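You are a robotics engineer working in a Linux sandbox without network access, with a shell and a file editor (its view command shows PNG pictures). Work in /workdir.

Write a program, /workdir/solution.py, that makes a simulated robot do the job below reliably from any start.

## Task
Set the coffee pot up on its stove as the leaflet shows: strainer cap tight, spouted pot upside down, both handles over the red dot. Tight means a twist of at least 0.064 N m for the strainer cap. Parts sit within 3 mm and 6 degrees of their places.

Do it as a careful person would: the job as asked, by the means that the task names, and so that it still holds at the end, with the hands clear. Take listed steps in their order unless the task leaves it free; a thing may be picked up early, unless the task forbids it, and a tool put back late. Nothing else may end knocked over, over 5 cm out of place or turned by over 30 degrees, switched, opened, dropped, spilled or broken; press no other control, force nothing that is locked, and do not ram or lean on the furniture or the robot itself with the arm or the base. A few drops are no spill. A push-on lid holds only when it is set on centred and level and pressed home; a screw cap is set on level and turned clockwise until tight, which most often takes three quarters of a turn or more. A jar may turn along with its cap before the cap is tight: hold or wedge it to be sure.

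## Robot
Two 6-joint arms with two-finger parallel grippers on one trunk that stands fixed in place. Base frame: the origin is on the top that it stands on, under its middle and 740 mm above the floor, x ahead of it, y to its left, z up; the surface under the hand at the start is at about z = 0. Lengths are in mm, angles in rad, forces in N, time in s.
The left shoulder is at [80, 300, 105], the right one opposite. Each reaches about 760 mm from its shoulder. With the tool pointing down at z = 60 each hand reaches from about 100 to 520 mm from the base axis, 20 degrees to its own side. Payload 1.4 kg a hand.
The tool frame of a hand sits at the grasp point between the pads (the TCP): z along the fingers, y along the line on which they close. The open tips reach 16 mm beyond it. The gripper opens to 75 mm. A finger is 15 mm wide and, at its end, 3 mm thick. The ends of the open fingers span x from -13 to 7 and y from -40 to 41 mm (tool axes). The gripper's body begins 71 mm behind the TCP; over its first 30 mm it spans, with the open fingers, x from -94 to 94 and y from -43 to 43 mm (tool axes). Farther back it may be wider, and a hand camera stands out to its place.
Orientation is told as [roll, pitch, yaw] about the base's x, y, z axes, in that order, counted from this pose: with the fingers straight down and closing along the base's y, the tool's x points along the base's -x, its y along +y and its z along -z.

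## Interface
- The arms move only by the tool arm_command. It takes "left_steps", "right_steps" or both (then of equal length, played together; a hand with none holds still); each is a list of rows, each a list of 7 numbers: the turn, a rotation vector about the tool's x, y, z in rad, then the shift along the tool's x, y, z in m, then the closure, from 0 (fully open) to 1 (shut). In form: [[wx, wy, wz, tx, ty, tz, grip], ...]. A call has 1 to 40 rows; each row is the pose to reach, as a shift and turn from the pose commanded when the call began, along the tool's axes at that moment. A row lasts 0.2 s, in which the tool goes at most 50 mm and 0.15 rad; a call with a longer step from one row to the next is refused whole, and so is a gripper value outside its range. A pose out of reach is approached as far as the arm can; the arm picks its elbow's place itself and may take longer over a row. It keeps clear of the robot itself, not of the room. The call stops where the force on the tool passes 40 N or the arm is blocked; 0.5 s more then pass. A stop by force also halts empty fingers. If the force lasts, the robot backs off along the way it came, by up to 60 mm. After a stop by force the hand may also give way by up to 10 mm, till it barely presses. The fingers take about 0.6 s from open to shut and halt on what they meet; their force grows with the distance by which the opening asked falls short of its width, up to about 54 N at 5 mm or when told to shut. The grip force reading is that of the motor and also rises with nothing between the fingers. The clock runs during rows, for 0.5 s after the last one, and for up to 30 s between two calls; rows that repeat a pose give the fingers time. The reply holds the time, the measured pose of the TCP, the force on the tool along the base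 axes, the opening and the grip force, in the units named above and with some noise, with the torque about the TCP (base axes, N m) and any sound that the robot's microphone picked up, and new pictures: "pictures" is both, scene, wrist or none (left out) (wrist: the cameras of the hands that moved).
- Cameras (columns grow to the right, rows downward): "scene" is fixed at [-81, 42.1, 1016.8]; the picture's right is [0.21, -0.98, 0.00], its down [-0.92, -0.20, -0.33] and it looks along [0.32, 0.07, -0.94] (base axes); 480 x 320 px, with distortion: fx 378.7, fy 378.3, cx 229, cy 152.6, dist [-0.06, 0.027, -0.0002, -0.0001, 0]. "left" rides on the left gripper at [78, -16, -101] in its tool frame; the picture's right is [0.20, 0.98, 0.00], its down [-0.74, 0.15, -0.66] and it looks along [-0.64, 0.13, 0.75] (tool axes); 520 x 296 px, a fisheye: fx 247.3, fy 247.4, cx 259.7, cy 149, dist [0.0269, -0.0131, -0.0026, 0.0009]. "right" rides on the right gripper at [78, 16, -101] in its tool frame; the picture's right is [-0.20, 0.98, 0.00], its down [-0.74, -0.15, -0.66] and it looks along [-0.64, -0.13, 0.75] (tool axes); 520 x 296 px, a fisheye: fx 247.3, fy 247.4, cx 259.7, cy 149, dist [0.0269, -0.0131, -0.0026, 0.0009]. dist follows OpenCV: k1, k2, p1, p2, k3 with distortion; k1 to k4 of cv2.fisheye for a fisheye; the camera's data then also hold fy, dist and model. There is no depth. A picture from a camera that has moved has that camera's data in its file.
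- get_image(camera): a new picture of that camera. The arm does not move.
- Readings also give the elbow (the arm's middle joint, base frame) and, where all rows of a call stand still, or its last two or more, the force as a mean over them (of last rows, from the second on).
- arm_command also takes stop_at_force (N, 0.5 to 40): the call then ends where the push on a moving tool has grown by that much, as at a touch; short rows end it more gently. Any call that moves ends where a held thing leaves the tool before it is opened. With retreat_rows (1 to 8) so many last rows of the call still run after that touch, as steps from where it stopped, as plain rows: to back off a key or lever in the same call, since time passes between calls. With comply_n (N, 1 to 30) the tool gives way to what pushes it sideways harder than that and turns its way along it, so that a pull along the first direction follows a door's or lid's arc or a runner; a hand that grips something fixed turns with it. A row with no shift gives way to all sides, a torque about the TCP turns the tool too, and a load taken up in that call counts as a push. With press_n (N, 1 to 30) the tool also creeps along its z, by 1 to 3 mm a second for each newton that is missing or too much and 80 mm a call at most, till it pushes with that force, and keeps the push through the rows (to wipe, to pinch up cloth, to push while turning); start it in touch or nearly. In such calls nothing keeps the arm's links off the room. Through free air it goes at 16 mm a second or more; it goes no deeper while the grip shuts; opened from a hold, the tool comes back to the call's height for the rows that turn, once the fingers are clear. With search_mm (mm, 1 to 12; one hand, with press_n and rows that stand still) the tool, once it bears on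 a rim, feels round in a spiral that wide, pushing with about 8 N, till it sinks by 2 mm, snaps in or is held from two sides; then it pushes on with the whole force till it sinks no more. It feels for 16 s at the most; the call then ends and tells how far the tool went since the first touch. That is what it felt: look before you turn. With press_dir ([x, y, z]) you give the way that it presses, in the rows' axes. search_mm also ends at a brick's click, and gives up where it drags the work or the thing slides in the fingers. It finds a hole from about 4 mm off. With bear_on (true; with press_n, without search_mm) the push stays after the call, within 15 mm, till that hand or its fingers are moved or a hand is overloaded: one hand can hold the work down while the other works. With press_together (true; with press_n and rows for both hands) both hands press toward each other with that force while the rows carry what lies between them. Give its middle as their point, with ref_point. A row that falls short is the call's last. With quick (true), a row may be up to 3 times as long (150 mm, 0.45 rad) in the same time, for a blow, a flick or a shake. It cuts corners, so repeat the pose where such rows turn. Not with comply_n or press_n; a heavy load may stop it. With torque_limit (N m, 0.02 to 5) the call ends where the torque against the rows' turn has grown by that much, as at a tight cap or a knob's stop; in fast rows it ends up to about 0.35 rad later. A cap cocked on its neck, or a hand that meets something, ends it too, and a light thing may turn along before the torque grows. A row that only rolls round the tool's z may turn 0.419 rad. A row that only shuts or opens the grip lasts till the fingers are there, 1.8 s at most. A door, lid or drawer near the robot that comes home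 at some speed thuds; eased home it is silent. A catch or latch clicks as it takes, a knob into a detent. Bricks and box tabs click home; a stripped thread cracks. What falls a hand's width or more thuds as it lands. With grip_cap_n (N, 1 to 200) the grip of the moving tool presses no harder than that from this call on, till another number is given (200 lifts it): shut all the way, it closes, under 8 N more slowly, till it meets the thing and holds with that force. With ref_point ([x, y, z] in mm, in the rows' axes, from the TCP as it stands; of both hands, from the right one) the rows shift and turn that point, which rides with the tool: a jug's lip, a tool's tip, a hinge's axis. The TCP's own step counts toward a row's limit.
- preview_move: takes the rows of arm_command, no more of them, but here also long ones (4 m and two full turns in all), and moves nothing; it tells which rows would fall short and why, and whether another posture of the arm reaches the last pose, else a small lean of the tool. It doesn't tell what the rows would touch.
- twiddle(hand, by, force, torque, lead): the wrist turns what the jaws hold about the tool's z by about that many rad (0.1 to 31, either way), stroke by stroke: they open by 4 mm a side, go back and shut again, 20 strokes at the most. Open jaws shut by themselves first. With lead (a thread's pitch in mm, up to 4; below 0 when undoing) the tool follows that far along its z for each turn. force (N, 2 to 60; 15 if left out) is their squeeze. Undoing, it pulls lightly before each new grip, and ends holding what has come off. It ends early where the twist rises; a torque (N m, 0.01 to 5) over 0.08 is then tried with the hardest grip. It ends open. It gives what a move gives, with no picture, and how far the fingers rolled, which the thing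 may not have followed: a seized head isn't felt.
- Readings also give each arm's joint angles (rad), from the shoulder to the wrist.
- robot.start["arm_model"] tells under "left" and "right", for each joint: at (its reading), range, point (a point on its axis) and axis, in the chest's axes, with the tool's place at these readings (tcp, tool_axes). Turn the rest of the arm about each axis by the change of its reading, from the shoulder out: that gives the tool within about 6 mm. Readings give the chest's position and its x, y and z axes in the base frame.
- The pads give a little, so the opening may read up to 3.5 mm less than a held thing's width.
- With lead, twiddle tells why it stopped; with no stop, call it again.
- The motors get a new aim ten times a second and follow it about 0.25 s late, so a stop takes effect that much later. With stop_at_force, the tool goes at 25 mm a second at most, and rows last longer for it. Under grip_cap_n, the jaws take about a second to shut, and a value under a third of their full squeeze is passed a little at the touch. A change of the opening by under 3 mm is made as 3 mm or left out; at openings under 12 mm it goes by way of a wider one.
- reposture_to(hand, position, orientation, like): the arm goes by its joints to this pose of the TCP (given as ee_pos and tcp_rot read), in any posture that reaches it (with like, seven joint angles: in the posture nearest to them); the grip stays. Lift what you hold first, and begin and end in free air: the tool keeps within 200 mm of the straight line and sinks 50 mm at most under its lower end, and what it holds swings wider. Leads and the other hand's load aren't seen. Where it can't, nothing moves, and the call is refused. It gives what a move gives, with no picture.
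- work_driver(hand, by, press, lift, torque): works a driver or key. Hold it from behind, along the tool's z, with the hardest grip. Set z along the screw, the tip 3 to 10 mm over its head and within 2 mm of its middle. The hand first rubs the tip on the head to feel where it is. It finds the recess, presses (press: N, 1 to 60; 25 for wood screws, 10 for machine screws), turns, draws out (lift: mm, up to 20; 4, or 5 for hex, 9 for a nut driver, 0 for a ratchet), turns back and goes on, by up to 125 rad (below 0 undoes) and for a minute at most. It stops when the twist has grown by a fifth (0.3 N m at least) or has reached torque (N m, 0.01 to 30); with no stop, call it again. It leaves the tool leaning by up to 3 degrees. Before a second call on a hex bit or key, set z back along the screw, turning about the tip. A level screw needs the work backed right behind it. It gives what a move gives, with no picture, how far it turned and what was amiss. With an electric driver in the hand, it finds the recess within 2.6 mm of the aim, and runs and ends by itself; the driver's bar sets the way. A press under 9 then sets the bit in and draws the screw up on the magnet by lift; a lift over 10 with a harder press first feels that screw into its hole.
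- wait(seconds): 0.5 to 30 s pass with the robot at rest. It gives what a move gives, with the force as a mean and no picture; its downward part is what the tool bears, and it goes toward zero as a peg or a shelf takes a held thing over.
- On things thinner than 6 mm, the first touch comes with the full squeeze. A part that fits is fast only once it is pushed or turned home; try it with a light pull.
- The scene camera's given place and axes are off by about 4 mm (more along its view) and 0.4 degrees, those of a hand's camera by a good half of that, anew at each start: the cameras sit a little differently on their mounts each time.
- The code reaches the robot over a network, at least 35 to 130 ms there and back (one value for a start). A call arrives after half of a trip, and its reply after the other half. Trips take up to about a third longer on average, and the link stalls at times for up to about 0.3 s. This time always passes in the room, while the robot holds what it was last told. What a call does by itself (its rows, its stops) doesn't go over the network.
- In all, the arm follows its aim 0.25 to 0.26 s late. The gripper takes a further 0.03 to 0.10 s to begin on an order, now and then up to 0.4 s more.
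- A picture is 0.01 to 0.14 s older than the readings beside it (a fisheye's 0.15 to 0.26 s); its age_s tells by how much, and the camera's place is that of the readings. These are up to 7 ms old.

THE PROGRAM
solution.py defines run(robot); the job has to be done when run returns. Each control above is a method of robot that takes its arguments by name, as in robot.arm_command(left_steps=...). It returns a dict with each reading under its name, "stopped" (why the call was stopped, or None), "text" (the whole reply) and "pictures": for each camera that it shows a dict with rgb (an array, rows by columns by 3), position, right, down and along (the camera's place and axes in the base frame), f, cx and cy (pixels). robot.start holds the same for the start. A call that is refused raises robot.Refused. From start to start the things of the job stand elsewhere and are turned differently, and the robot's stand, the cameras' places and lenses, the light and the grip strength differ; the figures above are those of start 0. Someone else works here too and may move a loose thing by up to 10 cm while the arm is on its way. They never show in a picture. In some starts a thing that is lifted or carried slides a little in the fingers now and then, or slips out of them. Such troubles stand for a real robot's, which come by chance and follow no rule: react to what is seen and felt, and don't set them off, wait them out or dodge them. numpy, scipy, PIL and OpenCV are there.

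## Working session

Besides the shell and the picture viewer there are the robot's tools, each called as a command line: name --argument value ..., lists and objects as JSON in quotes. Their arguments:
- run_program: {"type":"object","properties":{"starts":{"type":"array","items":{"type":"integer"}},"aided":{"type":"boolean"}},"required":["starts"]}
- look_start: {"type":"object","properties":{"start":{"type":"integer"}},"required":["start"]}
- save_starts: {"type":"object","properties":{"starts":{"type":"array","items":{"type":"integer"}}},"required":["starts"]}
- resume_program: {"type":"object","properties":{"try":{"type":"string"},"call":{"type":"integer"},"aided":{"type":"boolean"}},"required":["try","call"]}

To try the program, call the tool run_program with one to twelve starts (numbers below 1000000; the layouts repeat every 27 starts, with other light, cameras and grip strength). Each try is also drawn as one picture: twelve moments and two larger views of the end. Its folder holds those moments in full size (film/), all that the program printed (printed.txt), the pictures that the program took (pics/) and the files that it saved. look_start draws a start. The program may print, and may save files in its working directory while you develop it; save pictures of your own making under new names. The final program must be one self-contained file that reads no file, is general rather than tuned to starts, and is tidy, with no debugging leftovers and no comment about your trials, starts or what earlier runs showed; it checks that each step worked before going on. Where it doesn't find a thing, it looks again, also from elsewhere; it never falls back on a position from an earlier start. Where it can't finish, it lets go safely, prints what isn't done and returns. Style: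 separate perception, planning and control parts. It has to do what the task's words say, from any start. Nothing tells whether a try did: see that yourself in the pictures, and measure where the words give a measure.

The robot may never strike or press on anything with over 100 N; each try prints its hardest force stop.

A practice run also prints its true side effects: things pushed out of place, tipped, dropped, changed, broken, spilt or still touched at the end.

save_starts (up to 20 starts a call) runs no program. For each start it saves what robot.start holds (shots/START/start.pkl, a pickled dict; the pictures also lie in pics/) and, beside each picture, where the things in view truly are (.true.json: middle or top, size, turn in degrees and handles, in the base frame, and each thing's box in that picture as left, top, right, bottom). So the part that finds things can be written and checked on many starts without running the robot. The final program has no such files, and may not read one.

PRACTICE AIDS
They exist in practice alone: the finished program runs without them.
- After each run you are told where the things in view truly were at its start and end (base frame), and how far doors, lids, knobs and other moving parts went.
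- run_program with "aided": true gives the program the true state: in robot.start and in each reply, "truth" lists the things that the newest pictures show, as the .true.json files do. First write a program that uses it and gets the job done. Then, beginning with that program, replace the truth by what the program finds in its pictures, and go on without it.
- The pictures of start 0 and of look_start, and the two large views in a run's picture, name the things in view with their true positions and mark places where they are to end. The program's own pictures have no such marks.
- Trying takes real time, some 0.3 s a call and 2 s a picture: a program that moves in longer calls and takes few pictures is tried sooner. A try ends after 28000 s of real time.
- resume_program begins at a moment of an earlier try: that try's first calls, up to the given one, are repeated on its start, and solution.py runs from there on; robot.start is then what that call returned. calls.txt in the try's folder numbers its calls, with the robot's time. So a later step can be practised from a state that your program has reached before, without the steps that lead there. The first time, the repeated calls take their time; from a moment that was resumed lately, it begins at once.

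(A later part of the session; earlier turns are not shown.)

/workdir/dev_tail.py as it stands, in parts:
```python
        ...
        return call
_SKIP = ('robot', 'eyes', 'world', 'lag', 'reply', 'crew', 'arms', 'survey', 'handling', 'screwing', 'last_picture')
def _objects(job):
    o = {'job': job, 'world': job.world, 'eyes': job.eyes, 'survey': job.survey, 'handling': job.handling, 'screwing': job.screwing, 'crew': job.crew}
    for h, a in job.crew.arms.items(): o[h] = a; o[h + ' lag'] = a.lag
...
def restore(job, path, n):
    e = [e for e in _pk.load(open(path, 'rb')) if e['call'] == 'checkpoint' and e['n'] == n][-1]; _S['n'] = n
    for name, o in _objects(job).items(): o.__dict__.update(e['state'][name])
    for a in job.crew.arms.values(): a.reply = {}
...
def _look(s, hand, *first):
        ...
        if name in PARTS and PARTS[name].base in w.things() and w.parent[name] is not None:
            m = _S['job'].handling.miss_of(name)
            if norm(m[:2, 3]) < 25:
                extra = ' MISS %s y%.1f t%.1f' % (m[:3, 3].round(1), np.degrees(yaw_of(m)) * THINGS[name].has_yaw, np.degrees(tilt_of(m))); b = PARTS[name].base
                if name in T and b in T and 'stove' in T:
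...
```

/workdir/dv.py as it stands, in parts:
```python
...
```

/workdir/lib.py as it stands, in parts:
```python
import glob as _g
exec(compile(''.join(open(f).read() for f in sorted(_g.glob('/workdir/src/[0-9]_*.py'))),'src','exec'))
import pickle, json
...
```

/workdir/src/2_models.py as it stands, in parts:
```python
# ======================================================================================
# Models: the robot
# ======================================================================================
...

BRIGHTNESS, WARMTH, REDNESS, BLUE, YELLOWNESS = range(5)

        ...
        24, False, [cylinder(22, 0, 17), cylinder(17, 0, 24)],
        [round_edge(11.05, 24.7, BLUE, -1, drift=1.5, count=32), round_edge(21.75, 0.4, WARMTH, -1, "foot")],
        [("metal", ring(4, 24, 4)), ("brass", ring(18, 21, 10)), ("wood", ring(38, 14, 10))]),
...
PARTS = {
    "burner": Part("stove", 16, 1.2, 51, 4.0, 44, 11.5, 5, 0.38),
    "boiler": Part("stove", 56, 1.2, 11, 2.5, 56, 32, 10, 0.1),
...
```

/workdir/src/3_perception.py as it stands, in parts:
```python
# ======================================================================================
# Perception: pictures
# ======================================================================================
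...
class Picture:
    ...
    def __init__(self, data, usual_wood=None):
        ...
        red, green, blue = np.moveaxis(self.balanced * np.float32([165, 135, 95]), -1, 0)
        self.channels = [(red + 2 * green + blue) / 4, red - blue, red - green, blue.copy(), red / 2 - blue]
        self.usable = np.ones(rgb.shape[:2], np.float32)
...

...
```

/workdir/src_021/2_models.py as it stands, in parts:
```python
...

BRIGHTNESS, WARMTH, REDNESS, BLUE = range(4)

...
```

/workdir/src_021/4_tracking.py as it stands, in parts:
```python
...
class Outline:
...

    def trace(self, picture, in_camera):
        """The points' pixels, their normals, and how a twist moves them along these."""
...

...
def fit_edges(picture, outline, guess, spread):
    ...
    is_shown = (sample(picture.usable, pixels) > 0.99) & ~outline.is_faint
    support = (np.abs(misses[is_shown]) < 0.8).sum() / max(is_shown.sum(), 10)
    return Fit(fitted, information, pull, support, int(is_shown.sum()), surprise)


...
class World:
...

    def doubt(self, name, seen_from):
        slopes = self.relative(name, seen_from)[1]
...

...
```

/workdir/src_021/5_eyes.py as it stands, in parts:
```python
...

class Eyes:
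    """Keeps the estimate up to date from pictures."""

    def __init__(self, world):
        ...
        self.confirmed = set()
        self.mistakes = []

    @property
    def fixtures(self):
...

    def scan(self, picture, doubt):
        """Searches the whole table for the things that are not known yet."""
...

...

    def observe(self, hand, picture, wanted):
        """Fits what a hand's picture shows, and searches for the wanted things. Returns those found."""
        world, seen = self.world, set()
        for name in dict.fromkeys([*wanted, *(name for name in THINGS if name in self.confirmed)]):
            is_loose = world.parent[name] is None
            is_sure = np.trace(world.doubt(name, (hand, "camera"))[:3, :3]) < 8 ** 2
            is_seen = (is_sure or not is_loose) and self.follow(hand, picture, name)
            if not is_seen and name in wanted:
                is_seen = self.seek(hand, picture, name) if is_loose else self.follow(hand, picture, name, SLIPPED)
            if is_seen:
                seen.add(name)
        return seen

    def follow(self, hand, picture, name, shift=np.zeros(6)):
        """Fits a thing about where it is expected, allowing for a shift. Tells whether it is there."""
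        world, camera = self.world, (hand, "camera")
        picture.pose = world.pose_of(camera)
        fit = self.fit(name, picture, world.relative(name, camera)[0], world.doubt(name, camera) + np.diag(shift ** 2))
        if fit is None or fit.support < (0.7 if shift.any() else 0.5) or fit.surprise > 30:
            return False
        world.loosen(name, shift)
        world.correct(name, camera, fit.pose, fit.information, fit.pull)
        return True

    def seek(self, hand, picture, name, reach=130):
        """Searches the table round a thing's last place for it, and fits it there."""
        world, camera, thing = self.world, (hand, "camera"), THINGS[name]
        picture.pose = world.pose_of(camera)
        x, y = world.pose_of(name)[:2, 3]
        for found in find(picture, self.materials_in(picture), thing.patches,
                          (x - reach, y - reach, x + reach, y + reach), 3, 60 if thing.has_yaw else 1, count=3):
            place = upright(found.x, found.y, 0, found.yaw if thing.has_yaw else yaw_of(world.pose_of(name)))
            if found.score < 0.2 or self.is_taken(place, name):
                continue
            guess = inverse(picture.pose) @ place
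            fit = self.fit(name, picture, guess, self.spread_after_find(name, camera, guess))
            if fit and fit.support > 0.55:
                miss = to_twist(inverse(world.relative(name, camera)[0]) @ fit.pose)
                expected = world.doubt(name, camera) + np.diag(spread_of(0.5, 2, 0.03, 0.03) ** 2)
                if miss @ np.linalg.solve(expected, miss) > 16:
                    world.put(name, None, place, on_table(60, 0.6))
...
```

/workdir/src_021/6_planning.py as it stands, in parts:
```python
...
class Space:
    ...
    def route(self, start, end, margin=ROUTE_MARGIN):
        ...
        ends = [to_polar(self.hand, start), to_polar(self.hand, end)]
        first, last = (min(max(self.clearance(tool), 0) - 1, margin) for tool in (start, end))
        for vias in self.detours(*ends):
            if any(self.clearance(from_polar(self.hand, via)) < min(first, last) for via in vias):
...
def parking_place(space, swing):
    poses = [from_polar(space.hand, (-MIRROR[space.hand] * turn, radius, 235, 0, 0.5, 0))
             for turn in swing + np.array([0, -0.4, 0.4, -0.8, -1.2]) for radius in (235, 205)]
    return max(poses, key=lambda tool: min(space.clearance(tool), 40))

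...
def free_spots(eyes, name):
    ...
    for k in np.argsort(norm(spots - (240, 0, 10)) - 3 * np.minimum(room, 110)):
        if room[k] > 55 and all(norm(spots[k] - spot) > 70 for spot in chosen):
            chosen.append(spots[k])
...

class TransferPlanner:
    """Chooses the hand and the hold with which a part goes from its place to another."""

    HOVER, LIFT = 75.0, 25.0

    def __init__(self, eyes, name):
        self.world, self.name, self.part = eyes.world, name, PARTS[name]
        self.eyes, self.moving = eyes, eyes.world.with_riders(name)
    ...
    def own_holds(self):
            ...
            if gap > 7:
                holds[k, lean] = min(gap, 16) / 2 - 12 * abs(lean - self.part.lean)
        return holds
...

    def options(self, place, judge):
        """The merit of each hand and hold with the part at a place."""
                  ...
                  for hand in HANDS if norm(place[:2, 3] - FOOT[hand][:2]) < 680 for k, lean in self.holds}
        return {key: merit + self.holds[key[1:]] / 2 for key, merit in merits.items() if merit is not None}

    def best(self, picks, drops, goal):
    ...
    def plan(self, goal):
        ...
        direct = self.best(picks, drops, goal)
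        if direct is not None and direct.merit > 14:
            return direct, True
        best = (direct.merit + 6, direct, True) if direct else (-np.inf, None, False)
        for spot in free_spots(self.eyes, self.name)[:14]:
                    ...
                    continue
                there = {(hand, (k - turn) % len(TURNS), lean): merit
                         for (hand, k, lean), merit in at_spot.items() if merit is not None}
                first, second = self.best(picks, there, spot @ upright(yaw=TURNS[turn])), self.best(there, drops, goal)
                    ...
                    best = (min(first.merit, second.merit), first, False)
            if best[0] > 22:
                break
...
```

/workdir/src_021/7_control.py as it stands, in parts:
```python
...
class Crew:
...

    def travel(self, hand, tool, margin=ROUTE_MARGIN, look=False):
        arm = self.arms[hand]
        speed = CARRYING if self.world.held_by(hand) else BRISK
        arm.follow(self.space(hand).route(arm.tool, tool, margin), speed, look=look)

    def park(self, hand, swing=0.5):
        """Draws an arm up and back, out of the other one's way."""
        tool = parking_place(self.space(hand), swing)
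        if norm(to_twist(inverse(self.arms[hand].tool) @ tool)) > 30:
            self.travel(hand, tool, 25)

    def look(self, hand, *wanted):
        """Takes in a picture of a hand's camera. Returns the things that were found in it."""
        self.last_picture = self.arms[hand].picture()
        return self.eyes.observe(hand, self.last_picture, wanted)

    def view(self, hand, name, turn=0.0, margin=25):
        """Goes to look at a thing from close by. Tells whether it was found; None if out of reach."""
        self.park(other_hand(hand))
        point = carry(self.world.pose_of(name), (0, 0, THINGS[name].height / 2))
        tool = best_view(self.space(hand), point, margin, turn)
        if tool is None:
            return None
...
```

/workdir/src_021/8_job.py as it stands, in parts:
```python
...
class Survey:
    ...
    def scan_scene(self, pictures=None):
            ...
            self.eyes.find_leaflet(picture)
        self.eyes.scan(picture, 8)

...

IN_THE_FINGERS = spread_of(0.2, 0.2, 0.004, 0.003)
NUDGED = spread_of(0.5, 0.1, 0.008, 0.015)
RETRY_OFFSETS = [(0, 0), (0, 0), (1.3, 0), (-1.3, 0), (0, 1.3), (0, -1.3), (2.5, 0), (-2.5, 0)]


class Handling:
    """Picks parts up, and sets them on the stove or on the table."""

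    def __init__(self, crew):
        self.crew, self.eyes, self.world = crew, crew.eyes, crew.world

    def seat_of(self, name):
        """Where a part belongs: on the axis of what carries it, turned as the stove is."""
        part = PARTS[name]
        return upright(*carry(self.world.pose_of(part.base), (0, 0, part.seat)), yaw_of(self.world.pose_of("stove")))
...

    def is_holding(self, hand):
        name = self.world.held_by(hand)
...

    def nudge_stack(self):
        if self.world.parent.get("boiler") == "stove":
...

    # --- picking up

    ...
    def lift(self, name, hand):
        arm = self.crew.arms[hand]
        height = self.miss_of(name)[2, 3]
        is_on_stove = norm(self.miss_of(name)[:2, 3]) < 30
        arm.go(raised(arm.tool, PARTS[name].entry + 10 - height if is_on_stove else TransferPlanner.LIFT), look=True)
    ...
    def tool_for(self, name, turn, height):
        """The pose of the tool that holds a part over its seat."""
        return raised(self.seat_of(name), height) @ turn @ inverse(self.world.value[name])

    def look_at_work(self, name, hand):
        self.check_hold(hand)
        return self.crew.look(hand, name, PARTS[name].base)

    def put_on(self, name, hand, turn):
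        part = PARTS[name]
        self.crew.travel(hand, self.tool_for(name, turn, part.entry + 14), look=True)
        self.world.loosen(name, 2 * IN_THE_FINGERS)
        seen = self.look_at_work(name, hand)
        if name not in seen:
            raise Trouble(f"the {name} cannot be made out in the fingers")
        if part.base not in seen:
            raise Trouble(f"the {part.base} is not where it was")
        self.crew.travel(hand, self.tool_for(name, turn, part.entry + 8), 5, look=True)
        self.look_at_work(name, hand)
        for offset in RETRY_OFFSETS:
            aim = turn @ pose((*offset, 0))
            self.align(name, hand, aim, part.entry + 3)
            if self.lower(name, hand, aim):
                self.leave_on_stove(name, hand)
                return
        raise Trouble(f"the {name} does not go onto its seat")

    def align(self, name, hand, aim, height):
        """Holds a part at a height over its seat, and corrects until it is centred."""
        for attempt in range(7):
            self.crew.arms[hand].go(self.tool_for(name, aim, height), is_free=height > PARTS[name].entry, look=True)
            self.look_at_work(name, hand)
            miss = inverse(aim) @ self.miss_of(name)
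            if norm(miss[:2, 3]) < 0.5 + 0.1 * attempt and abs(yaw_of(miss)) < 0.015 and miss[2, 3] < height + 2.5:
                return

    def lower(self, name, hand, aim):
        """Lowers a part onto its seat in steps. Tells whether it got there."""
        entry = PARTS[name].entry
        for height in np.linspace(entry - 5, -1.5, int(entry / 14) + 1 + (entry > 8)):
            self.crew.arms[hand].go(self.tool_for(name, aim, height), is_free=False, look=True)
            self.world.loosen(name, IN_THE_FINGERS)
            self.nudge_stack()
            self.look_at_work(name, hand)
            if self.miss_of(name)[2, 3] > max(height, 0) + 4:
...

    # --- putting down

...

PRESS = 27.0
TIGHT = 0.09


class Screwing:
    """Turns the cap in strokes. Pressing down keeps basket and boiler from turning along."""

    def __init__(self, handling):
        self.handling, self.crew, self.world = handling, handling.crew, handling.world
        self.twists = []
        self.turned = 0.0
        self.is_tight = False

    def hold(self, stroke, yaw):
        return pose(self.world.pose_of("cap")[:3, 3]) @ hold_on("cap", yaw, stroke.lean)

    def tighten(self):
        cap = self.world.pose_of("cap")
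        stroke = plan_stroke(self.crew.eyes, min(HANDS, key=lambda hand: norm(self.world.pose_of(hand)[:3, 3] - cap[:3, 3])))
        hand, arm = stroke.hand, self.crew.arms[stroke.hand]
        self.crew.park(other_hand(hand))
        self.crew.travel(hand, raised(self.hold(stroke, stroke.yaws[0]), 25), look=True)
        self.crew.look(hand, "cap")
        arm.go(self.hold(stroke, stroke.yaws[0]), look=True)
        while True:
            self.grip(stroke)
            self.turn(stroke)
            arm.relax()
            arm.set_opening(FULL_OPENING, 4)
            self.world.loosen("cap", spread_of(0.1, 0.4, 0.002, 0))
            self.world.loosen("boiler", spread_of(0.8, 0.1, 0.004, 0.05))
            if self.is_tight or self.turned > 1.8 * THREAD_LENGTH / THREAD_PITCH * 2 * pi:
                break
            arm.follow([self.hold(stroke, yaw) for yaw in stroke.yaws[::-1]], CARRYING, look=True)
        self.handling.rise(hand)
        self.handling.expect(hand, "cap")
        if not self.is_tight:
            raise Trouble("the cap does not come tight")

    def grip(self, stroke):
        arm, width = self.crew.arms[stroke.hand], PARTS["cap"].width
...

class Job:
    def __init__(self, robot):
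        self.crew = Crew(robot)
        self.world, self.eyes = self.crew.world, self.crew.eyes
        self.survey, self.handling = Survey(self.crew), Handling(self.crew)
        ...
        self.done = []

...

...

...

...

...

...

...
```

```bash
cd /workdir
python3 - <<'E'
def sub(p,a,b,n=1):
    s=open(p).read(); assert s.count(a)>=1,(p,a); open(p,'w').write(s.replace(a,b) if n==0 else s.replace(a,b,n))
M,P,T,E_,PL,C='src/2_models.py','src/3_perception.py','src/4_tracking.py','src/5_eyes.py','src/6_planning.py','src/7_control.py'
sub(M,"BLUE, YELLOWNESS = range(5)","BLUE = range(4)")
sub(P,", red / 2 - blue]","]")
sub(M,"round_edge(11.05, 24.7, BLUE, -1, drift=1.5","round_edge(10.95, 24.7, WARMTH, 1, drift=1.5")
sub(M,'Part("stove", 16, 1.2, 51, 4.0, 44, 11.5, 5, 0.38)','Part("stove", 16, 1.2, 51, 4.0, 44, 12.5, 2, 0.38)')
sub(T,'''    def trace(self, picture, in_camera):''','''    def is_grey_on_grey(self, picture, pixels, normals):
        """Which points of a metal rim have no warm colour on either side, and so cannot show."""
        sides = [sample(picture.channels[WARMTH], pixels + offset * normals) for offset in (-3, 3)]
        return (self.rows[:, 10] == WARMTH) & (np.maximum(*sides) < 28)

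    def trace(self, picture, in_camera):''')
sub(T,'''    support = (np.abs(misses[is_shown]) < 0.8).sum() / max(is_shown.sum(), 10)
''','''    is_met = is_shown & (np.abs(misses) < 0.8)
    is_due = is_met | (is_shown & ~outline.is_grey_on_grey(picture, pixels, normals))
    support = is_met.sum() / max(is_due.sum(), 0.45 * is_shown.sum(), 10)
''')
s=open(E_).read(); a=s.index('    def observe('); b=s.index('    def seek(')
s=s[:a]+'''    def observe(self, hand, picture, wanted):
        """Fits what a hand's picture shows, and searches for the wanted things. Returns those found."""
        world, seen = self.world, set()
        for name in dict.fromkeys([*wanted, *(name for name in THINGS if name in self.confirmed)]):
            if world.parent[name] is not None:
                is_seen = self.follow(hand, picture, name, may_have_slipped=name in wanted)
            else:
                is_sure = np.trace(world.doubt(name, (hand, "camera"))[:3, :3]) < 8 ** 2
                is_seen = is_sure and self.follow(hand, picture, name)
                if not is_seen and (name in wanted or (is_sure and self.is_gone(hand, picture, name))):
                    is_seen = self.seek(hand, picture, name)
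            if is_seen:
                seen.add(name)
        return seen

    def fit_in_place(self, hand, picture, name, shift=np.zeros(6)):
        """Fits a thing about where it is expected, allowing for a shift."""
        world, camera = self.world, (hand, "camera")
        picture.pose = world.pose_of(camera)
        spread = world.doubt(name, camera) + np.diag(shift ** 2)
        return self.fit(name, picture, world.relative(name, camera)[0], spread)

    def is_gone(self, hand, picture, name):
        """Whether a thing's place is in plain view, and the thing is not there."""
        fit = self.fit_in_place(hand, picture, name)
        return fit is not None and fit.count > 30 and fit.support < 0.25

    def follow(self, hand, picture, name, may_have_slipped=False):
        """Corrects the estimate by a thing that is about where it is expected. Tells whether it is."""
        fit = self.fit_in_place(hand, picture, name)
        if may_have_slipped and trust(fit) < 0.8:
            slipped = self.fit_in_place(hand, picture, name, SLIPPED)
            if trust(slipped) > max(trust(fit) + 0.2, 0.65):
                self.world.loosen(name, SLIPPED)
                fit = slipped
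        if trust(fit) < 0.5:
            return False
        self.world.correct(name, (hand, "camera"), fit.pose, fit.information, fit.pull)
        return True

'''+s[b:]
s=s.replace('''class Eyes:''','''def trust(fit):
    return 0.0 if fit is None or fit.surprise > 30 else fit.support


class Eyes:''')
open(E_,'w').write(s)

sub(PL,'''    poses = [from_polar(space.hand, (-MIRROR[space.hand] * turn, radius, 235, 0, 0.5, 0))
             for turn in swing + np.array([0, -0.4, 0.4, -0.8, -1.2]) for radius in (235, 205)]
    return max(poses, key=lambda tool: min(space.clearance(tool), 40))''','''    """A high pose, swung outward by about an angle."""
    poses = [from_polar(space.hand, (-MIRROR[space.hand] * turn, radius, 235, 0, 0.5, 0))
             for turn in swing + np.array([0, 0.4, -0.4, 0.8, -0.8, -1.2]) for radius in (235, 205)]
    return max(poses, key=lambda tool: min(space.clearance(tool), 26))''')
E
python3 - <<'E'
import os; os.chdir('/workdir')
from lg import *
w=World(); e=Eyes(w)
for h in HANDS:
    s=Space(e,h)
    print([round(s.clearance(from_polar(h,(-MIRROR[h]*t,r,235,0,.5,0))),1) for t in (-.7,.1,.5,.9,1.3,1.7) for r in (235,205)])
E
```

```text
[np.float64(38.7), np.float64(34.6), np.float64(38.7), np.float64(34.6), np.float64(38.7), np.float64(34.6), np.float64(38.7), np.float64(34.6), np.float64(38.7), np.float64(34.6), np.float64(38.7), np.float64(34.6)]
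[np.float64(38.7), np.float64(34.6), np.float64(38.7), np.float64(34.6), np.float64(38.7), np.float64(34.6), np.float64(38.7), np.float64(34.6), np.float64(38.7), np.float64(34.6), np.float64(38.7), np.float64(34.6)]
```

```bash
cd /workdir && python3 - <<'E'
import cv2
from vis import grid
cv2.imwrite('v/a.png',grid([cv2.imread('shots/%d/pics/000_scene.png'%k) if __import__('os').path.exists('shots/%d/pics/000_scene.png'%k) else cv2.imread(sorted(__import__('glob').glob('shots/%d/pics/*scene*.png'%k))[0]) for k in (8,10,14,22,13,21)],3))
E
```

```text
(no output)
```

View /workdir/v/a.png

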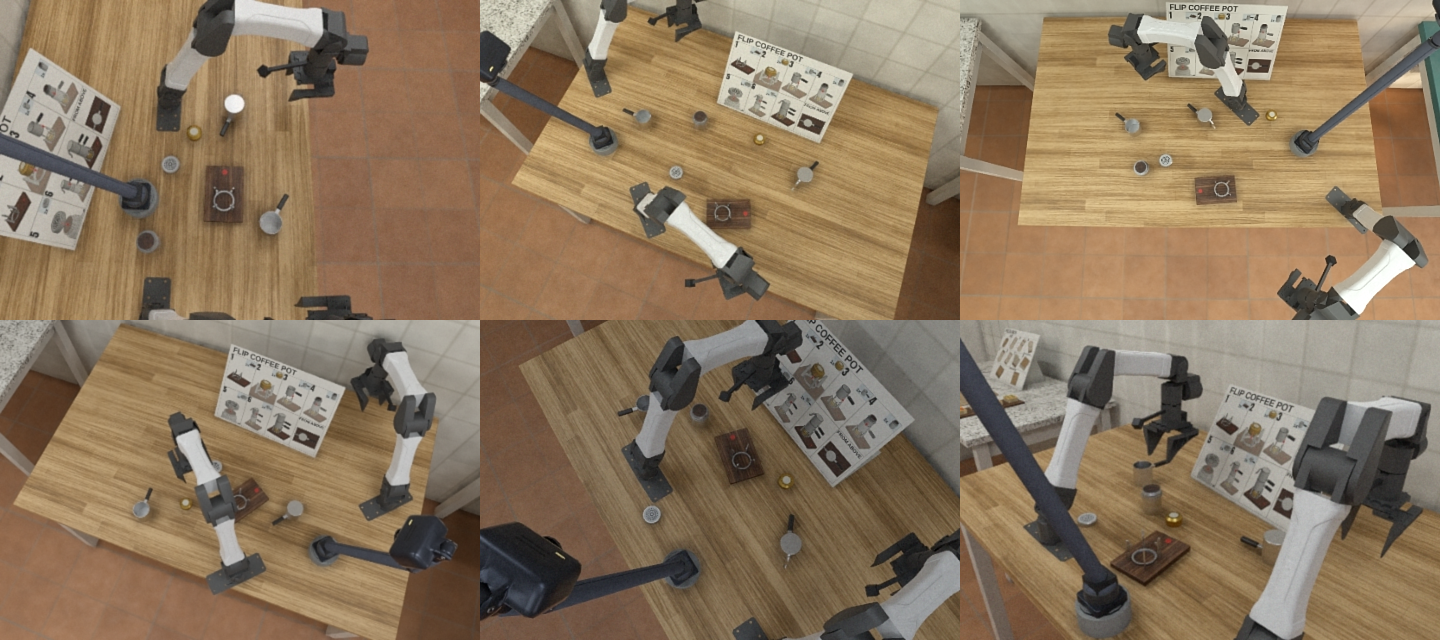

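```bash
cd /workdir && cat > ed.py <<'E'
def sub(p,a,b,n=1):
    s=open(p).read(); assert s.count(a)>=1,(p,a); open(p,'w').write(s.replace(a,b) if n==0 else s.replace(a,b,n))
def between(p,a,b,new):
    s=open(p).read(); i=s.index(a); j=s.index(b,i) if b else len(s); open(p,'w').write(s[:i]+new+s[j:])
G,M,P,T,EY,PL,C,J=['/workdir/src/'+n+'.py' for n in '1_geometry 2_models 3_perception 4_tracking 5_eyes 6_planning 7_control 8_job'.split()]
E
python3 - <<'E'
from ed import *
sub(EY,'''        self.mistakes = []
''','''        self.mistakes = []
        self.table_points = [(0.0, 0.0), *(foot[:2] for foot in FOOT.values())]
''')
sub(EY,'''    def scan(self, picture, doubt):''','''    def map_table(self, picture):
        """Notes where a picture shows bare table."""
        spots = lattice(range(60, 500, 20), range(-460, 461, 20), [0])
        wood = sample(self.materials_in(picture)["wood"], picture.project(spots[:, None] + ring(20, 0, 12)))
        self.table_points += list(spots[wood.min(1) > 0.3, :2])

    def is_on_table(self, spot, margin):
        things = [self.world.pose_of(name)[:2, 3] for name in self.confirmed if self.world.parent[name] is None]
        hull = cv2.convexHull(np.float32(self.table_points + things))
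        return cv2.pointPolygonTest(hull, (float(spot[0]), float(spot[1])), True) > margin

    def scan(self, picture, doubt):''')
sub(PL,'''        if room[k] > 55 and all(norm(spots[k] - spot) > 70 for spot in chosen):''','''        if room[k] > 55 and all(norm(spots[k] - spot) > 70 for spot in chosen) and eyes.is_on_table(spots[k], 25):''')
sub(J,'''        self.eyes.scan(picture, 8)''','''        self.eyes.map_table(picture)
        self.eyes.scan(picture, 8)''')

# routes
sub(PL,'''        first, last = (min(max(self.clearance(tool), 0) - 1, margin) for tool in (start, end))
''','''        first = min(max(self.clearance(start), -25) - 1, margin)
        last = min(max(self.clearance(end), 0) - 1, margin)
''')
between(C,'    def travel(','    def look(','''    def travel(self, hand, tool, margin=ROUTE_MARGIN, look=False):
        """Goes to a pose round everything in the way; if need be, the other arm makes more room."""
        arm = self.arms[hand]
        try:
            route = self.space(hand).route(arm.tool, tool, margin)
        except Trouble:
            self.park(other_hand(hand), 1.3)
            route = self.space(hand).route(arm.tool, tool, margin / 2)
        arm.follow(route, CARRYING if self.world.held_by(hand) else BRISK, look=look)

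    def park(self, hand, swing=0.5):
        """Draws an arm up and outward, out of the other one's way."""
        arm, space = self.arms[hand], self.space(hand)
        tool = parking_place(space, swing)
        if norm(to_twist(inverse(arm.tool) @ tool)) > 30:
            try:
                route = space.route(arm.tool, tool, 25)
            except Trouble:
                route = space.route(arm.tool, tool, ROUTE_MARGIN / 2)
            arm.follow(route, BRISK)

''')

# planner
sub(PL,'''    """Chooses the hand and the hold with which a part goes from its place to another."""
''','''    """Chooses the hand and the hold with which a part goes from its place to another.

    After setbacks it varies its choice, the more so the more there were.
    """
''')
sub(PL,'''    def __init__(self, eyes, name):
        self.world, self.name, self.part''','''    def __init__(self, eyes, name, setbacks=0):
        random = np.random.default_rng(setbacks)
        self.whims = {key: random.uniform(0, 1.5 * setbacks) for key in (*HANDS, *LEANS, *range(1, 13))}
        self.world, self.name, self.part''')
sub(PL,'''                holds[k, lean] = min(gap, 16) / 2 - 12 * abs(lean - self.part.lean)''','''                off = abs(lean - self.part.lean)
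                holds[k, lean] = min(gap, 16) / 2 - 10 * off - 12 * off ** 2''')
sub(PL,'''        return {key: merit + self.holds[key[1:]] / 2 for key, merit in merits.items() if merit is not None}
''','''        return {key: merit + self.liking(*key) for key, merit in merits.items() if merit is not None}
''')
sub(PL,'''    def options(self, place, judge):''','''    def liking(self, hand, k, lean):
        return self.holds.get((k, lean), -50) / 2 + self.whims[hand] + self.whims[lean] + self.whims[1 + k // 3]

    def options(self, place, judge):''')
sub(PL,'''        if direct is not None and direct.merit > 14:
            return direct, True
        best = (direct.merit + 6, direct, True)''','''        if direct is not None and direct.merit > 23:
            return direct, True
        best = (direct.merit + 4, direct, True)''')
sub(PL,'''                there = {(hand, (k - turn) % len(TURNS), lean): merit
''','''                there = {(hand, (k - turn) % len(TURNS), lean): merit + self.liking(hand, (k - turn) % len(TURNS), lean)
''')
sub(PL,'if best[0] > 22:','if best[0] > 27:')

sub(PL,'''class TransferPlanner:''','''class Stack:
    """Where the parts belong, and whether they are there."""

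    # Screwing the cap takes the boiler along a little, so it is set on that much the other way.
    HEAD_START = radians(2.5)

    def __init__(self, world):
        self.world = world
        self.cap_sunk = 0.0
        self.is_cap_tight = False

    def height_of(self, name):
        return PARTS[name].seat - self.cap_sunk * (name == "cap")

    def seat_of(self, name):
        """Where a part belongs: on the axis of what carries it, turned as the stove is."""
        yaw = yaw_of(self.world.pose_of("stove")) + self.HEAD_START * (name == "boiler" and not self.cap_sunk)
        return upright(*carry(self.world.pose_of(PARTS[name].base), (0, 0, self.height_of(name))), yaw)

    def miss_of(self, name):
        """The pose of a part's foot, seen from its seat."""
        return inverse(self.seat_of(name)) @ self.world.pose_of(name)

    def is_seated(self, name):
        if self.world.parent.get(name) != PARTS[name].base:
            return False
        miss = self.miss_of(name)
        return norm(miss[:2, 3]) < 2.8 and miss[2, 3] < 2.0 and tilt_of(miss) < radians(3.5)

    def is_in_place(self, name, degrees):
        return self.is_seated(name) and (not THINGS[name].has_yaw or abs(yaw_of(self.miss_of(name))) < radians(degrees))

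    def settle(self, released=None):
        """Takes in that the seated parts, and one that was just let go, rest on their seats."""
        for name in PARTS:
            if name == released or self.is_seated(name):
                self.world.rest(name, self.height_of(name), PARTS[name].play)

    def nudge(self):
        """Takes in that the boiler may have been touched."""
        if self.world.parent.get("boiler") == "stove":
            self.world.loosen("boiler", spread_of(0.5, 0.1, 0.008, 0.015))


class TransferPlanner:''')

between(J,'IN_THE_FINGERS = ','    def is_holding','''IN_THE_FINGERS = spread_of(0.2, 0.2, 0.004, 0.003)
RETRY_OFFSETS = [(0, 0), (0, 0), (1.3, 0), (-1.3, 0), (0, 1.3), (0, -1.3)]

# The boiler's handle nearly outweighs it: let go with the handle up, it would rock over the posts.
HANDLE_DIP = radians(2)


class Handling:
    """Picks parts up, and sets them on the stove or on the table."""

    def __init__(self, crew, stack):
        self.crew, self.eyes, self.world, self.stack = crew, crew.eyes, crew.world, stack

''')
between(J,'    def nudge_stack','    # --- picking up','''    def bring(self, name, setbacks):
        """Takes a part to its seat, or to a spot from which it can be taken there."""
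        seat = self.stack.seat_of(name)
        transfer, is_direct = TransferPlanner(self.eyes, name, setbacks).plan(seat)
        turn = pose(rotation=rot_z(yaw_of(inverse(seat) @ transfer.goal)) @ rot_y(HANDLE_DIP * (name == "boiler")))
        needs_only_turning = is_direct and self.stack.is_seated(name)
        self.crew.park(other_hand(transfer.hand))
        self.reach_for(name, transfer.hand, transfer.hold)
        self.grip(name, transfer.hand)
        if needs_only_turning:
            self.seat(name, transfer.hand, turn, 2.5)
            return
        self.lift(name, transfer.hand)
        checkpoint(self, name + " held", transfer=transfer, turn=turn)
        if is_direct:
            self.put_on(name, transfer.hand, turn)
        else:
            self.put_down(name, transfer.hand, transfer.goal)

''')
between(J,'    def look_at_work','    # --- putting down','''    def look_at_work(self, name, hand):
        """Looks at a held part and its seat. Returns the things that were seen."""
        self.check_hold(hand)
        return self.crew.look(hand, name, PARTS[name].base)

    def put_on(self, name, hand, turn):
        part = PARTS[name]
        self.crew.travel(hand, self.tool_for(name, turn, part.entry + 14), look=True)
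        self.world.loosen(name, 2 * IN_THE_FINGERS)
        seen = self.look_at_work(name, hand)
        if name not in seen:
            raise Trouble(f"the {name} cannot be made out in the fingers")
        if not seen & set(self.world.with_riders(part.base)):
            raise Missing(part.base)
        self.crew.travel(hand, self.tool_for(name, turn, part.entry + 8), 5, look=True)
        self.look_at_work(name, hand)
        self.seat(name, hand, turn, part.entry + 3)

    def seat(self, name, hand, turn, height):
        """Centres a held part at a height, lowers it, and lets go; tries again where it catches."""
        for offset in RETRY_OFFSETS:
            aim = turn @ pose((*offset, 0))
            self.align(name, hand, aim, height)
            if self.lower(name, hand, aim, height):
                self.leave_on_stove(name, hand)
                return
        raise Trouble(f"the {name} does not go onto its seat")

    def align(self, name, hand, aim, height):
        """Holds a part at a height over its seat, and corrects until it is centred."""
        for attempt in range(7):
            self.crew.arms[hand].go(self.tool_for(name, aim, height), is_free=height > PARTS[name].entry, look=True)
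            self.look_at_work(name, hand)
            miss = inverse(aim) @ self.stack.miss_of(name)
            if norm(miss[:2, 3]) < 0.6 + 0.15 * attempt and abs(yaw_of(miss)) < 0.015 and miss[2, 3] < height + 2.5:
                return

    def lower(self, name, hand, aim, start):
        """Lowers a part onto its seat in steps. Tells whether it got there."""
        first = max(start - 8, -1.5)
        for height in np.linspace(first, -1.5, int((first + 11) / 13) + 1):
            self.crew.arms[hand].go(self.tool_for(name, aim, height), is_free=False, look=True)
            self.world.loosen(name, IN_THE_FINGERS)
            self.stack.nudge()
            self.look_at_work(name, hand)
            if self.stack.miss_of(name)[2, 3] > max(height, 0) + 4:
                return False
        miss = self.stack.miss_of(name)
        handle_dip = -miss[2, 0]
        return miss[2, 3] < PARTS[name].guided and (name != "boiler" or handle_dip > HANDLE_DIP / 4)

    def leave_on_stove(self, name, hand):
        self.world.hand_over(name, PARTS[name].base)
        self.stack.nudge()
        self.let_go(name, hand)
        self.world.loosen(name, spread_of(1.0, 3, 0.04, 0.02))
        self.stack.settle(name)
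        self.expect(hand, name)

''')
s=open(J).read()
s=s.replace('height = self.miss_of(name)[2, 3]\n        is_on_stove = norm(self.miss_of(name)[:2, 3]) < 30','height = self.stack.miss_of(name)[2, 3]\n        is_on_stove = norm(self.stack.miss_of(name)[:2, 3]) < 30').replace('raised(self.seat_of(name), height)','raised(self.stack.seat_of(name), height)')
open(J,'w').write(s)

between(J,'PRESS = 27.0','# ======================================================================================\n# The job: its steps','''PRESS = 27.0
TIGHT = 0.075
THREAD_ANGLE = 2 * pi * THREAD_LENGTH / THREAD_PITCH
LONG_STEP, SHORT_STEP = 0.3, 0.08


class Screwing:
    """Turns the cap in strokes. Pressing down keeps basket and boiler from turning along.

    The cap is tight once the twist stands TIGHT (N m) above what the free thread and the
    joints' friction gave at the same point of the strokes before.
    """

    def __init__(self, handling):
        self.handling, self.crew, self.world, self.stack = handling, handling.crew, handling.world, handling.stack
        self.turned = 0.0
        self.free_twists = []
        self.hard_steps = 0

    def hold(self, stroke, yaw):
        return pose(self.world.pose_of("cap")[:3, 3]) @ hold_on("cap", yaw, stroke.lean)

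    def tighten(self):
        stroke = plan_stroke(self.crew.eyes, self.crew.nearest_hand("cap"))
        hand, arm = stroke.hand, self.crew.arms[stroke.hand]
        self.free_twists, self.hard_steps = [], 0
        self.crew.park(other_hand(hand))
        self.crew.travel(hand, raised(self.hold(stroke, stroke.yaws[0]), 25), look=True)
        self.look(hand)
        arm.go(self.hold(stroke, stroke.yaws[0]), look=True)
        for _ in range(int(1.7 * THREAD_ANGLE / (stroke.yaws[0] - stroke.yaws[-1])) + 1):
            self.look(hand)
            self.grip(stroke)
            self.turn(stroke)
            arm.relax()
            arm.set_opening(FULL_OPENING, 4)
            if self.stack.is_cap_tight:
                break
            arm.follow([self.hold(stroke, yaw) for yaw in stroke.yaws[::-1]], CARRYING, look=True)
        self.handling.rise(hand)
        self.look(hand)
        if not self.stack.is_cap_tight:
            raise Trouble("the cap does not come tight")

    def look(self, hand):
        """Checks the count of the turns against how far the cap is seen to have sunk."""
        self.handling.expect(hand, "cap")
        gap = self.stack.miss_of("cap")[2, 3]
        if abs(gap) > 1.8:
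            self.stack.is_cap_tight = self.stack.is_cap_tight and gap < 0
            self.stack.cap_sunk = np.clip(self.stack.cap_sunk - gap, 0, THREAD_LENGTH)
            self.turned = THREAD_ANGLE * self.stack.cap_sunk / THREAD_LENGTH

    def grip(self, stroke):
        arm, width = self.crew.arms[stroke.hand], PARTS["cap"].width
        self.handling.home_in(stroke.hand, partial(self.hold, stroke, stroke.yaws[0]), "cap")
        arm.set_opening(width + 6, 2)
        arm.set_opening(width - 10, 4)
        if abs(arm.opening - width) > 4.5:
            raise Trouble("the fingers did not close on the cap")

    def next_step(self):
        """Long steps along the thread, short ones at its end and where the twist is high."""
        return SHORT_STEP if self.hard_steps else np.clip(THREAD_ANGLE + 0.06 - self.turned, SHORT_STEP, LONG_STEP)

    def turn(self, stroke):
        """One stroke, step by step."""
        arm, axis = self.crew.arms[stroke.hand], pose(self.world.pose_of("cap")[:3, 3])
        gripped, angle, twists = inverse(axis) @ arm.tool, 0.0, []
        while not self.stack.is_cap_tight and angle + self.next_step() < stroke.yaws[0] - stroke.yaws[-1] + 0.01:
            step = self.next_step()
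            twist = arm.press_along([axis @ upright(z=-THREAD_PITCH * a / (2 * pi), yaw=-a) @ gripped
                                     for a in np.linspace(angle, angle + step, 2 + int(step / 0.07))], PRESS)
            angle += step
            self.count(step)
            before = [free for at, free in self.free_twists if abs(at - angle) < 1.2 * LONG_STEP]
            if twist > (np.median(before) if before else 0.08) + TIGHT:
                self.hard_steps += 1
            else:
                self.hard_steps = 0
                twists.append((angle, twist))
            self.stack.is_cap_tight = self.hard_steps >= (2 if self.turned > THREAD_ANGLE else 6)
        self.free_twists += twists
        self.world.loosen("cap", spread_of(0.1, 0.4, 0.002, 0))
        self.world.loosen("boiler", spread_of(0.8, 0.1, 0.004, 0.05))

    def count(self, angle):
        self.turned += angle
        sunk = THREAD_LENGTH * min(self.turned / THREAD_ANGLE, 1)
        self.world.value["cap"][2, 3] -= sunk - self.stack.cap_sunk
        self.stack.cap_sunk = sunk


''')
between(J,'class Job:','    def steps(self)','''class Job:
    def __init__(self, robot):
        self.crew = Crew(robot)
        self.world, self.eyes, self.stack = self.crew.world, self.crew.eyes, Stack(self.crew.world)
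        self.survey, self.handling = Survey(self.crew), Handling(self.crew, self.stack)
        self.screwing = Screwing(self.handling)
        self.setbacks = 0
        self.done = []

    def place(self, name):
        """Brings a part until it is in place; the handles have to be the truer the fewer tries it took."""
        for degrees in (3, 3, 4, 4.5):
            if self.stack.is_in_place(name, degrees):
                return
            self.handling.bring(name, self.setbacks)
        if not self.stack.is_in_place(name, 5):
            raise Trouble(f"the {name} does not sit in its place")

    def tighten_cap(self):
        if not self.stack.cap_sunk:
            self.place("cap")
        if not self.stack.is_cap_tight:
            self.screwing.tighten()

    def straighten(self, name):
        """Looks at a can's handle from two sides, and puts the can right if it is off."""
        hand = self.crew.nearest_hand(name)
        if not any([self.crew.view(hand, name, turn) for turn in (0.8, -0.8)]):
            raise Missing(name)
        self.place(name)

''')
between(J,'    def attempt(self','    def doubt(','''    def attempt(self, step):
        """Does a step; after a setback, frees the hands, finds what is lost and does it again."""
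        for self.setbacks in range(ATTEMPTS):
            try:
                self.free_hands()
                self.survey.complete()
                step()
                self.stack.settle()
                return
            except Trouble as trouble:
                print("Setback:", trouble)
                if isinstance(trouble, Missing):
                    self.doubt(trouble.name)
        raise Trouble("there were too many setbacks")

''')
sub(C,'''    def travel(''','''    def nearest_hand(self, name):
        return min(HANDS, key=lambda hand: norm(self.world.pose_of(name)[:3, 3] - self.world.pose_of(hand)[:3, 3]))

    def travel(''')
sub('/workdir/dev_tail.py',"_S['job'].handling.miss_of(name)","_S['job'].stack.miss_of(name)")
sub('/workdir/dev_tail.py',"'screwing', 'last_picture')","'screwing', 'last_picture', 'stack')")
sub('/workdir/dev_tail.py',"'crew': job.crew}","'crew': job.crew, 'stack': job.stack}")
sub('/workdir/dev_tail.py',"for name, o in _objects(job).items(): o.__dict__.update(e['state'][name])","for name, o in _objects(job).items(): o.__dict__.update(e['state'].get(name, {}))")
sub('/workdir/dev_tail.py',"np.degrees(tilt_of(m))); b =","np.degrees(-m[2, 0] if name == 'boiler' else tilt_of(m))); b =")
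E
cat t_plan.py | head -50
```

```text
from lib import *
import time,sys
def setup(i):
    s,T=shot(i)
    for k in (27,54):
        if os.path.exists(f'shots/{i+k}'): T={**shot(i+k)[1],**T}
    w=World(); e=Eyes(w)
    for h in HANDS: w.move_joints(h,np.array(s[h+'_joint angles'])[MOVING_JOINTS])
    for n in THINGS: w.put(n,None,upright(*T[n][:2],0,T[n][2]),ON_TABLE)
    L=upright(*T['leaflet'][:2],0,T['leaflet'][2])
    e.fixtures=e.fixtures+[x.placed(L) for x in LEAFLET_SOLIDS+[WALL]]
    return s,T,w,e
import os
if __name__=='__main__':
  for i in range(int(sys.argv[1]),int(sys.argv[2])):
    s,T,w,e=setup(i); t0=time.time(); out='%2d st(%3d,%4d)'%(i,*T['stove'][:2])
    for n in PARTS:
        tp=TransferPlanner(e,n); goal=w.pose_of('stove')@pose((0,0,PARTS[n].seat))
        picks,drops=tp.options(w.pose_of(n),tp.on_table),tp.options(goal,tp.on_stove); b=tp.best(picks,drops,goal)
        out+=' | %s %3d/%3d '%(n[:3],len(picks),len(drops))+('%s m%2.0f l%5.2f'%(b.hand[0],b.merit,to_polar(b.hand,b.hold)[4]) if b else '--         ')
        w.put(n,'stove',pose((0,0,PARTS[n].seat)),ON_TABLE)
    print(out,'%.1fs'%(time.time()-t0),flush=True)
```

```bash
cd /workdir && cat > t_dry.py <<'E'
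from lib import *
import time,sys,os
def checkpoint(h,label,**k):
    if 'transfer' in k: t=k['transfer']; OUT.append('%s:%s%.2f/%.0f'%(label[:3],t.hand[0],to_polar('left',t.hold)[4],t.merit))
class R:
    Refused=KeyError
def follow(s,tools,speed,is_free=True,look=False):
    q=s.waypoints(tools); s.world.joints[s.hand]=q[-1]
def set_opening(s,o,rows=3,**k):
    n=s.world.held_by(s.hand) or ('cap' if o==PARTS['cap'].width-10 else None)
    s.eyes.opening[s.hand]=max(o,PARTS[n].width-1) if n else o; s.closure=1-o/75
def press(s,tools,push):
    s.world.joints[s.hand]=s.waypoints(tools)[-1]; return .22 if JOB.screwing.turned+.1>THREAD_ANGLE else .05
Arm.follow,Arm.set_opening,Arm.press_along,Arm.relax=follow,set_opening,press,lambda s:None
Crew.look=lambda s,hand,*w:set(w)
Eyes.unevenness=lambda s,p,n:1.*(n=='boiler')
v0=Crew.view
def view(s,h,n,*a):
    r=v0(s,h,n,*a)
    if r is None: OUT.append('(noview %s %s)'%(h[0],n[:3]))
    return r
Crew.view=view
ps0=plan_stroke
def plan_stroke(e,p):
    s=ps0(e,p); OUT.append('[screw %s l%.2f %d]'%(s.hand[0],s.lean,len(s.yaws))); return s
def print2(*a): OUT.append('\n    !!'+' '.join(map(str,a))+'\n')
P=print; print=print2
for i in map(int,sys.argv[1:]):
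    s,T=shot(i); OUT=[]
    for k in (27,54):
        if os.path.exists(f'shots/{i+k}'): T={**shot(i+k)[1],**T}
    r=R(); r.start=s; JOB=job=Job(r); t0=time.time()
    pic=job.eyes.prepare('scene',s['pictures']['scene'])
    job.eyes.leaflet=upright(*T['leaflet'][:2],0,T['leaflet'][2]); job.eyes.map_table(pic)
    for n in THINGS: job.world.put(n,None,upright(*T[n][:2],0,T[n][2]),on_table(1,.01))
    job.survey.scan_scene=lambda *a:None
    job.run()
    P('%2d st(%3d,%4d) %.0fs'%(i,*T['stove'][:2],time.time()-t0),' '.join(OUT),flush=True)
E
export OMP_NUM_THREADS=1; (python3 t_dry.py $(seq 0 13) > v/d1.txt 2>&1 &  python3 t_dry.py $(seq 14 26) > v/d2.txt 2>&1; wait); cat v/d1.txt v/d2.txt | grep -v '^ *$' | cut -c1-260
```

```text
Traceback (most recent call last):
  File "/workdir/t_dry.py", line 37, in <module>
    job.run()
    ~~~~~~~^^
  File "src", line 2146, in run
NameError: name 'checkpoint' is not defined. Did you mean: 'breakpoint'?
Traceback (most recent call last):
  File "/workdir/t_dry.py", line 37, in <module>
    job.run()
    ~~~~~~~^^
  File "src", line 2146, in run
NameError: name 'checkpoint' is not defined. Did you mean: 'breakpoint'?
```

```bash
cd /workdir && sed -i '1s/.*/exec(open("lib.py").read())/' t_dry.py && export OMP_NUM_THREADS=1; (python3 t_dry.py $(seq 0 13) > v/d1.txt 2>&1 &  python3 t_dry.py $(seq 14 26) > v/d2.txt 2>&1; wait); cat v/d1.txt v/d2.txt | grep -v '^ *$' | cut -c1-260
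```

```text
 0 st(211,  46) 6s bur:r0.38/34 boi:l0.12/32 bas:l0.38/30 cap:l0.25/31 [screw l l0.25 15] pot:l0.52/23
 1 st(145,  70) 8s bur:l0.38/34 boi:l0.12/34 bas:l0.38/30 cap:l0.25/31 [screw l l0.25 15] pot:l0.25/30
 2 st(181,   7) 7s bur:r0.38/34 boi:l0.12/32 bas:l0.38/30 cap:l0.25/31 [screw l l0.25 14] pot:r0.52/26
 3 st(367, 227) 10s (noview l boi) (noview l boi) (noview l bas) (noview l bas) bur:l0.38/34 boi:r0.38/30 boi:l0.12/34 bas:l0.25/27 cap:l0.25/31 [screw l l0.25 14] pot:r0.12/30 pot:l0.38/28
 4 st(122,-119) 12s bur:l0.38/34 boi:l0.25/31 bas:l0.38/28 cap:l0.38/28 [screw l l0.52 13] pot:r0.38/22 (noview r pot) (noview r pot) 
    !!Setback: the pot is not where it was
 (noview r pot) (noview r pot)
 5 st(172,  92) 8s bur:l0.38/34 boi:l0.12/34 bas:l0.38/30 cap:l0.12/31 [screw l l0.25 15] pot:r0.12/33 pot:l0.25/30 (noview l pot) (noview l pot) 
    !!Setback: the pot is not where it was
 (noview l pot) (noview l pot)
 6 st(275,  -2) 6s bur:l0.38/34 boi:l0.12/30 bas:l0.38/30 cap:l0.25/30 [screw l l0.38 14] pot:l0.52/27
 7 st(178, -13) 7s (noview l bas) (noview l bas) bur:r0.38/34 boi:l0.12/34 bas:r0.38/30 cap:l0.25/31 [screw l l0.38 15] pot:r0.25/27
Traceback (most recent call last):
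  File "/workdir/t_dry.py", line 34, in <module>
    job.eyes.leaflet=upright(*T['leaflet'][:2],0,T['leaflet'][2]); job.eyes.map_table(pic)
                              ~^^^^^^^^^^^
KeyError: 'leaflet'
14 st(355,-102) 26s (noview r pot) (noview r pot) 
    !!Setback: the left arm finds no clear way
    !!Setback: the left arm finds no clear way
    !!Setback: the left arm finds no clear way
    !!Setback: the left arm finds no clear way
    !!Setback: the left arm finds no clear way
    !!Setback: the left arm finds no clear way
    !!Setback: the left arm finds no clear way
    !!Not done: the burner in its ring; the boiler on the posts; the basket in the boiler; the cap tight; the boiler's handle over the dot; the pot on top; the pot's handle over the dot
15 st(218,   8) 7s bur:l0.38/34 boi:l0.12/32 bas:l0.38/30 cap:l0.25/31 [screw l l0.38 15] pot:r0.52/25
16 st(197,-174) 8s bur:l0.38/34 boi:l0.38/30 bas:l0.52/27 cap:l0.52/26 [screw r l0.25 11] (noview r boi) (noview r boi) 
    !!Setback: the boiler is not where it was
 (noview r boi) (noview r boi) pot:l0.25/31 pot:r0.38/27 (noview r pot) (noview r pot) 
    !!Setback: the pot is not where it was
 (noview r pot) (noview r pot)
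17 st(352,  53) 6s (noview r bur) (noview r bur) bur:l0.38/28 boi:l0.12/32 bas:l0.38/30 cap:l0.25/30 [screw l l0.52 15] pot:l0.52/28
18 st(198,  31) 7s (noview l cap) (noview l cap) bur:l0.38/34 boi:l0.12/34 bas:l0.38/30 cap:l-0.15/25 [screw l l0.25 14] pot:r0.38/30
19 st(194,  -9) 7s bur:l0.38/34 boi:l0.12/32 bas:l0.38/30 cap:l0.25/31 [screw l l0.25 14] pot:r0.25/27
20 st(213,  98) 13s (noview l boi) (noview l boi) bur:l0.38/34 boi:l0.00/27 boi:l0.12/33 bas:l0.38/30 cap:l0.12/31 [screw l l0.25 15] pot:l0.38/28
21 st(152,  67) 50s (noview l cap) (noview l cap) bur:r0.38/34 boi:l0.12/34 bas:l0.38/30 
    !!Setback: no hand can bring the cap to the stove
    !!Setback: no hand can bring the cap to the stove
    !!Setback: no hand can bring the cap to the stove
    !!Setback: no hand can bring the cap to the stove
    !!Setback: no hand can bring the cap to the stove
    !!Setback: no hand can bring the cap to the stove
    !!Setback: no hand can bring the cap to the stove
    !!Not done: the cap tight; the boiler's handle over the dot; the pot on top; the pot's handle over the dot
22 st(278, 187) 7s 
    !!Setback: the right arm finds no clear way
    !!Setback: the right arm finds no clear way
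    !!Setback: the right arm finds no clear way
    !!Setback: the right arm finds no clear way
    !!Setback: the right arm finds no clear way
    !!Setback: the right arm finds no clear way
    !!Setback: the right arm finds no clear way
    !!Not done: the burner in its ring; the boiler on the posts; the basket in the boiler; the cap tight; the boiler's handle over the dot; the pot on top; the pot's handle over the dot
    !!The hands may not be clear: the right arm finds no clear way
23 st(285, -78) 10s (noview r pot) (noview r pot) bur:r0.38/34 boi:l0.25/28 bas:r0.38/30 cap:l0.38/28 [screw r l0.25 14] pot:r0.25/32 
    !!Setback: the right arm finds no clear way
 pot:l0.38/35 pot:r0.38/34
24 st(227,  31) 6s (noview r pot) (noview r pot) bur:l0.38/34 boi:l0.12/34 bas:l0.38/30 cap:l0.25/31 [screw l l0.25 14] pot:r0.12/33 pot:l0.38/30
25 st(239, 179) 6s bur:l0.52/29 boi:l0.12/28 bas:l0.38/30 cap:l0.25/31 [screw l l0.25 14] pot:l0.38/30 (noview l pot) (noview l pot) 
    !!Setback: the pot is not where it was
 (noview l pot) (noview l pot)
26 st(200,  13) 6s bur:l0.38/34 boi:l0.12/32 bas:r0.38/30 cap:l0.25/31 [screw l l0.25 14] pot:r0.38/30
```

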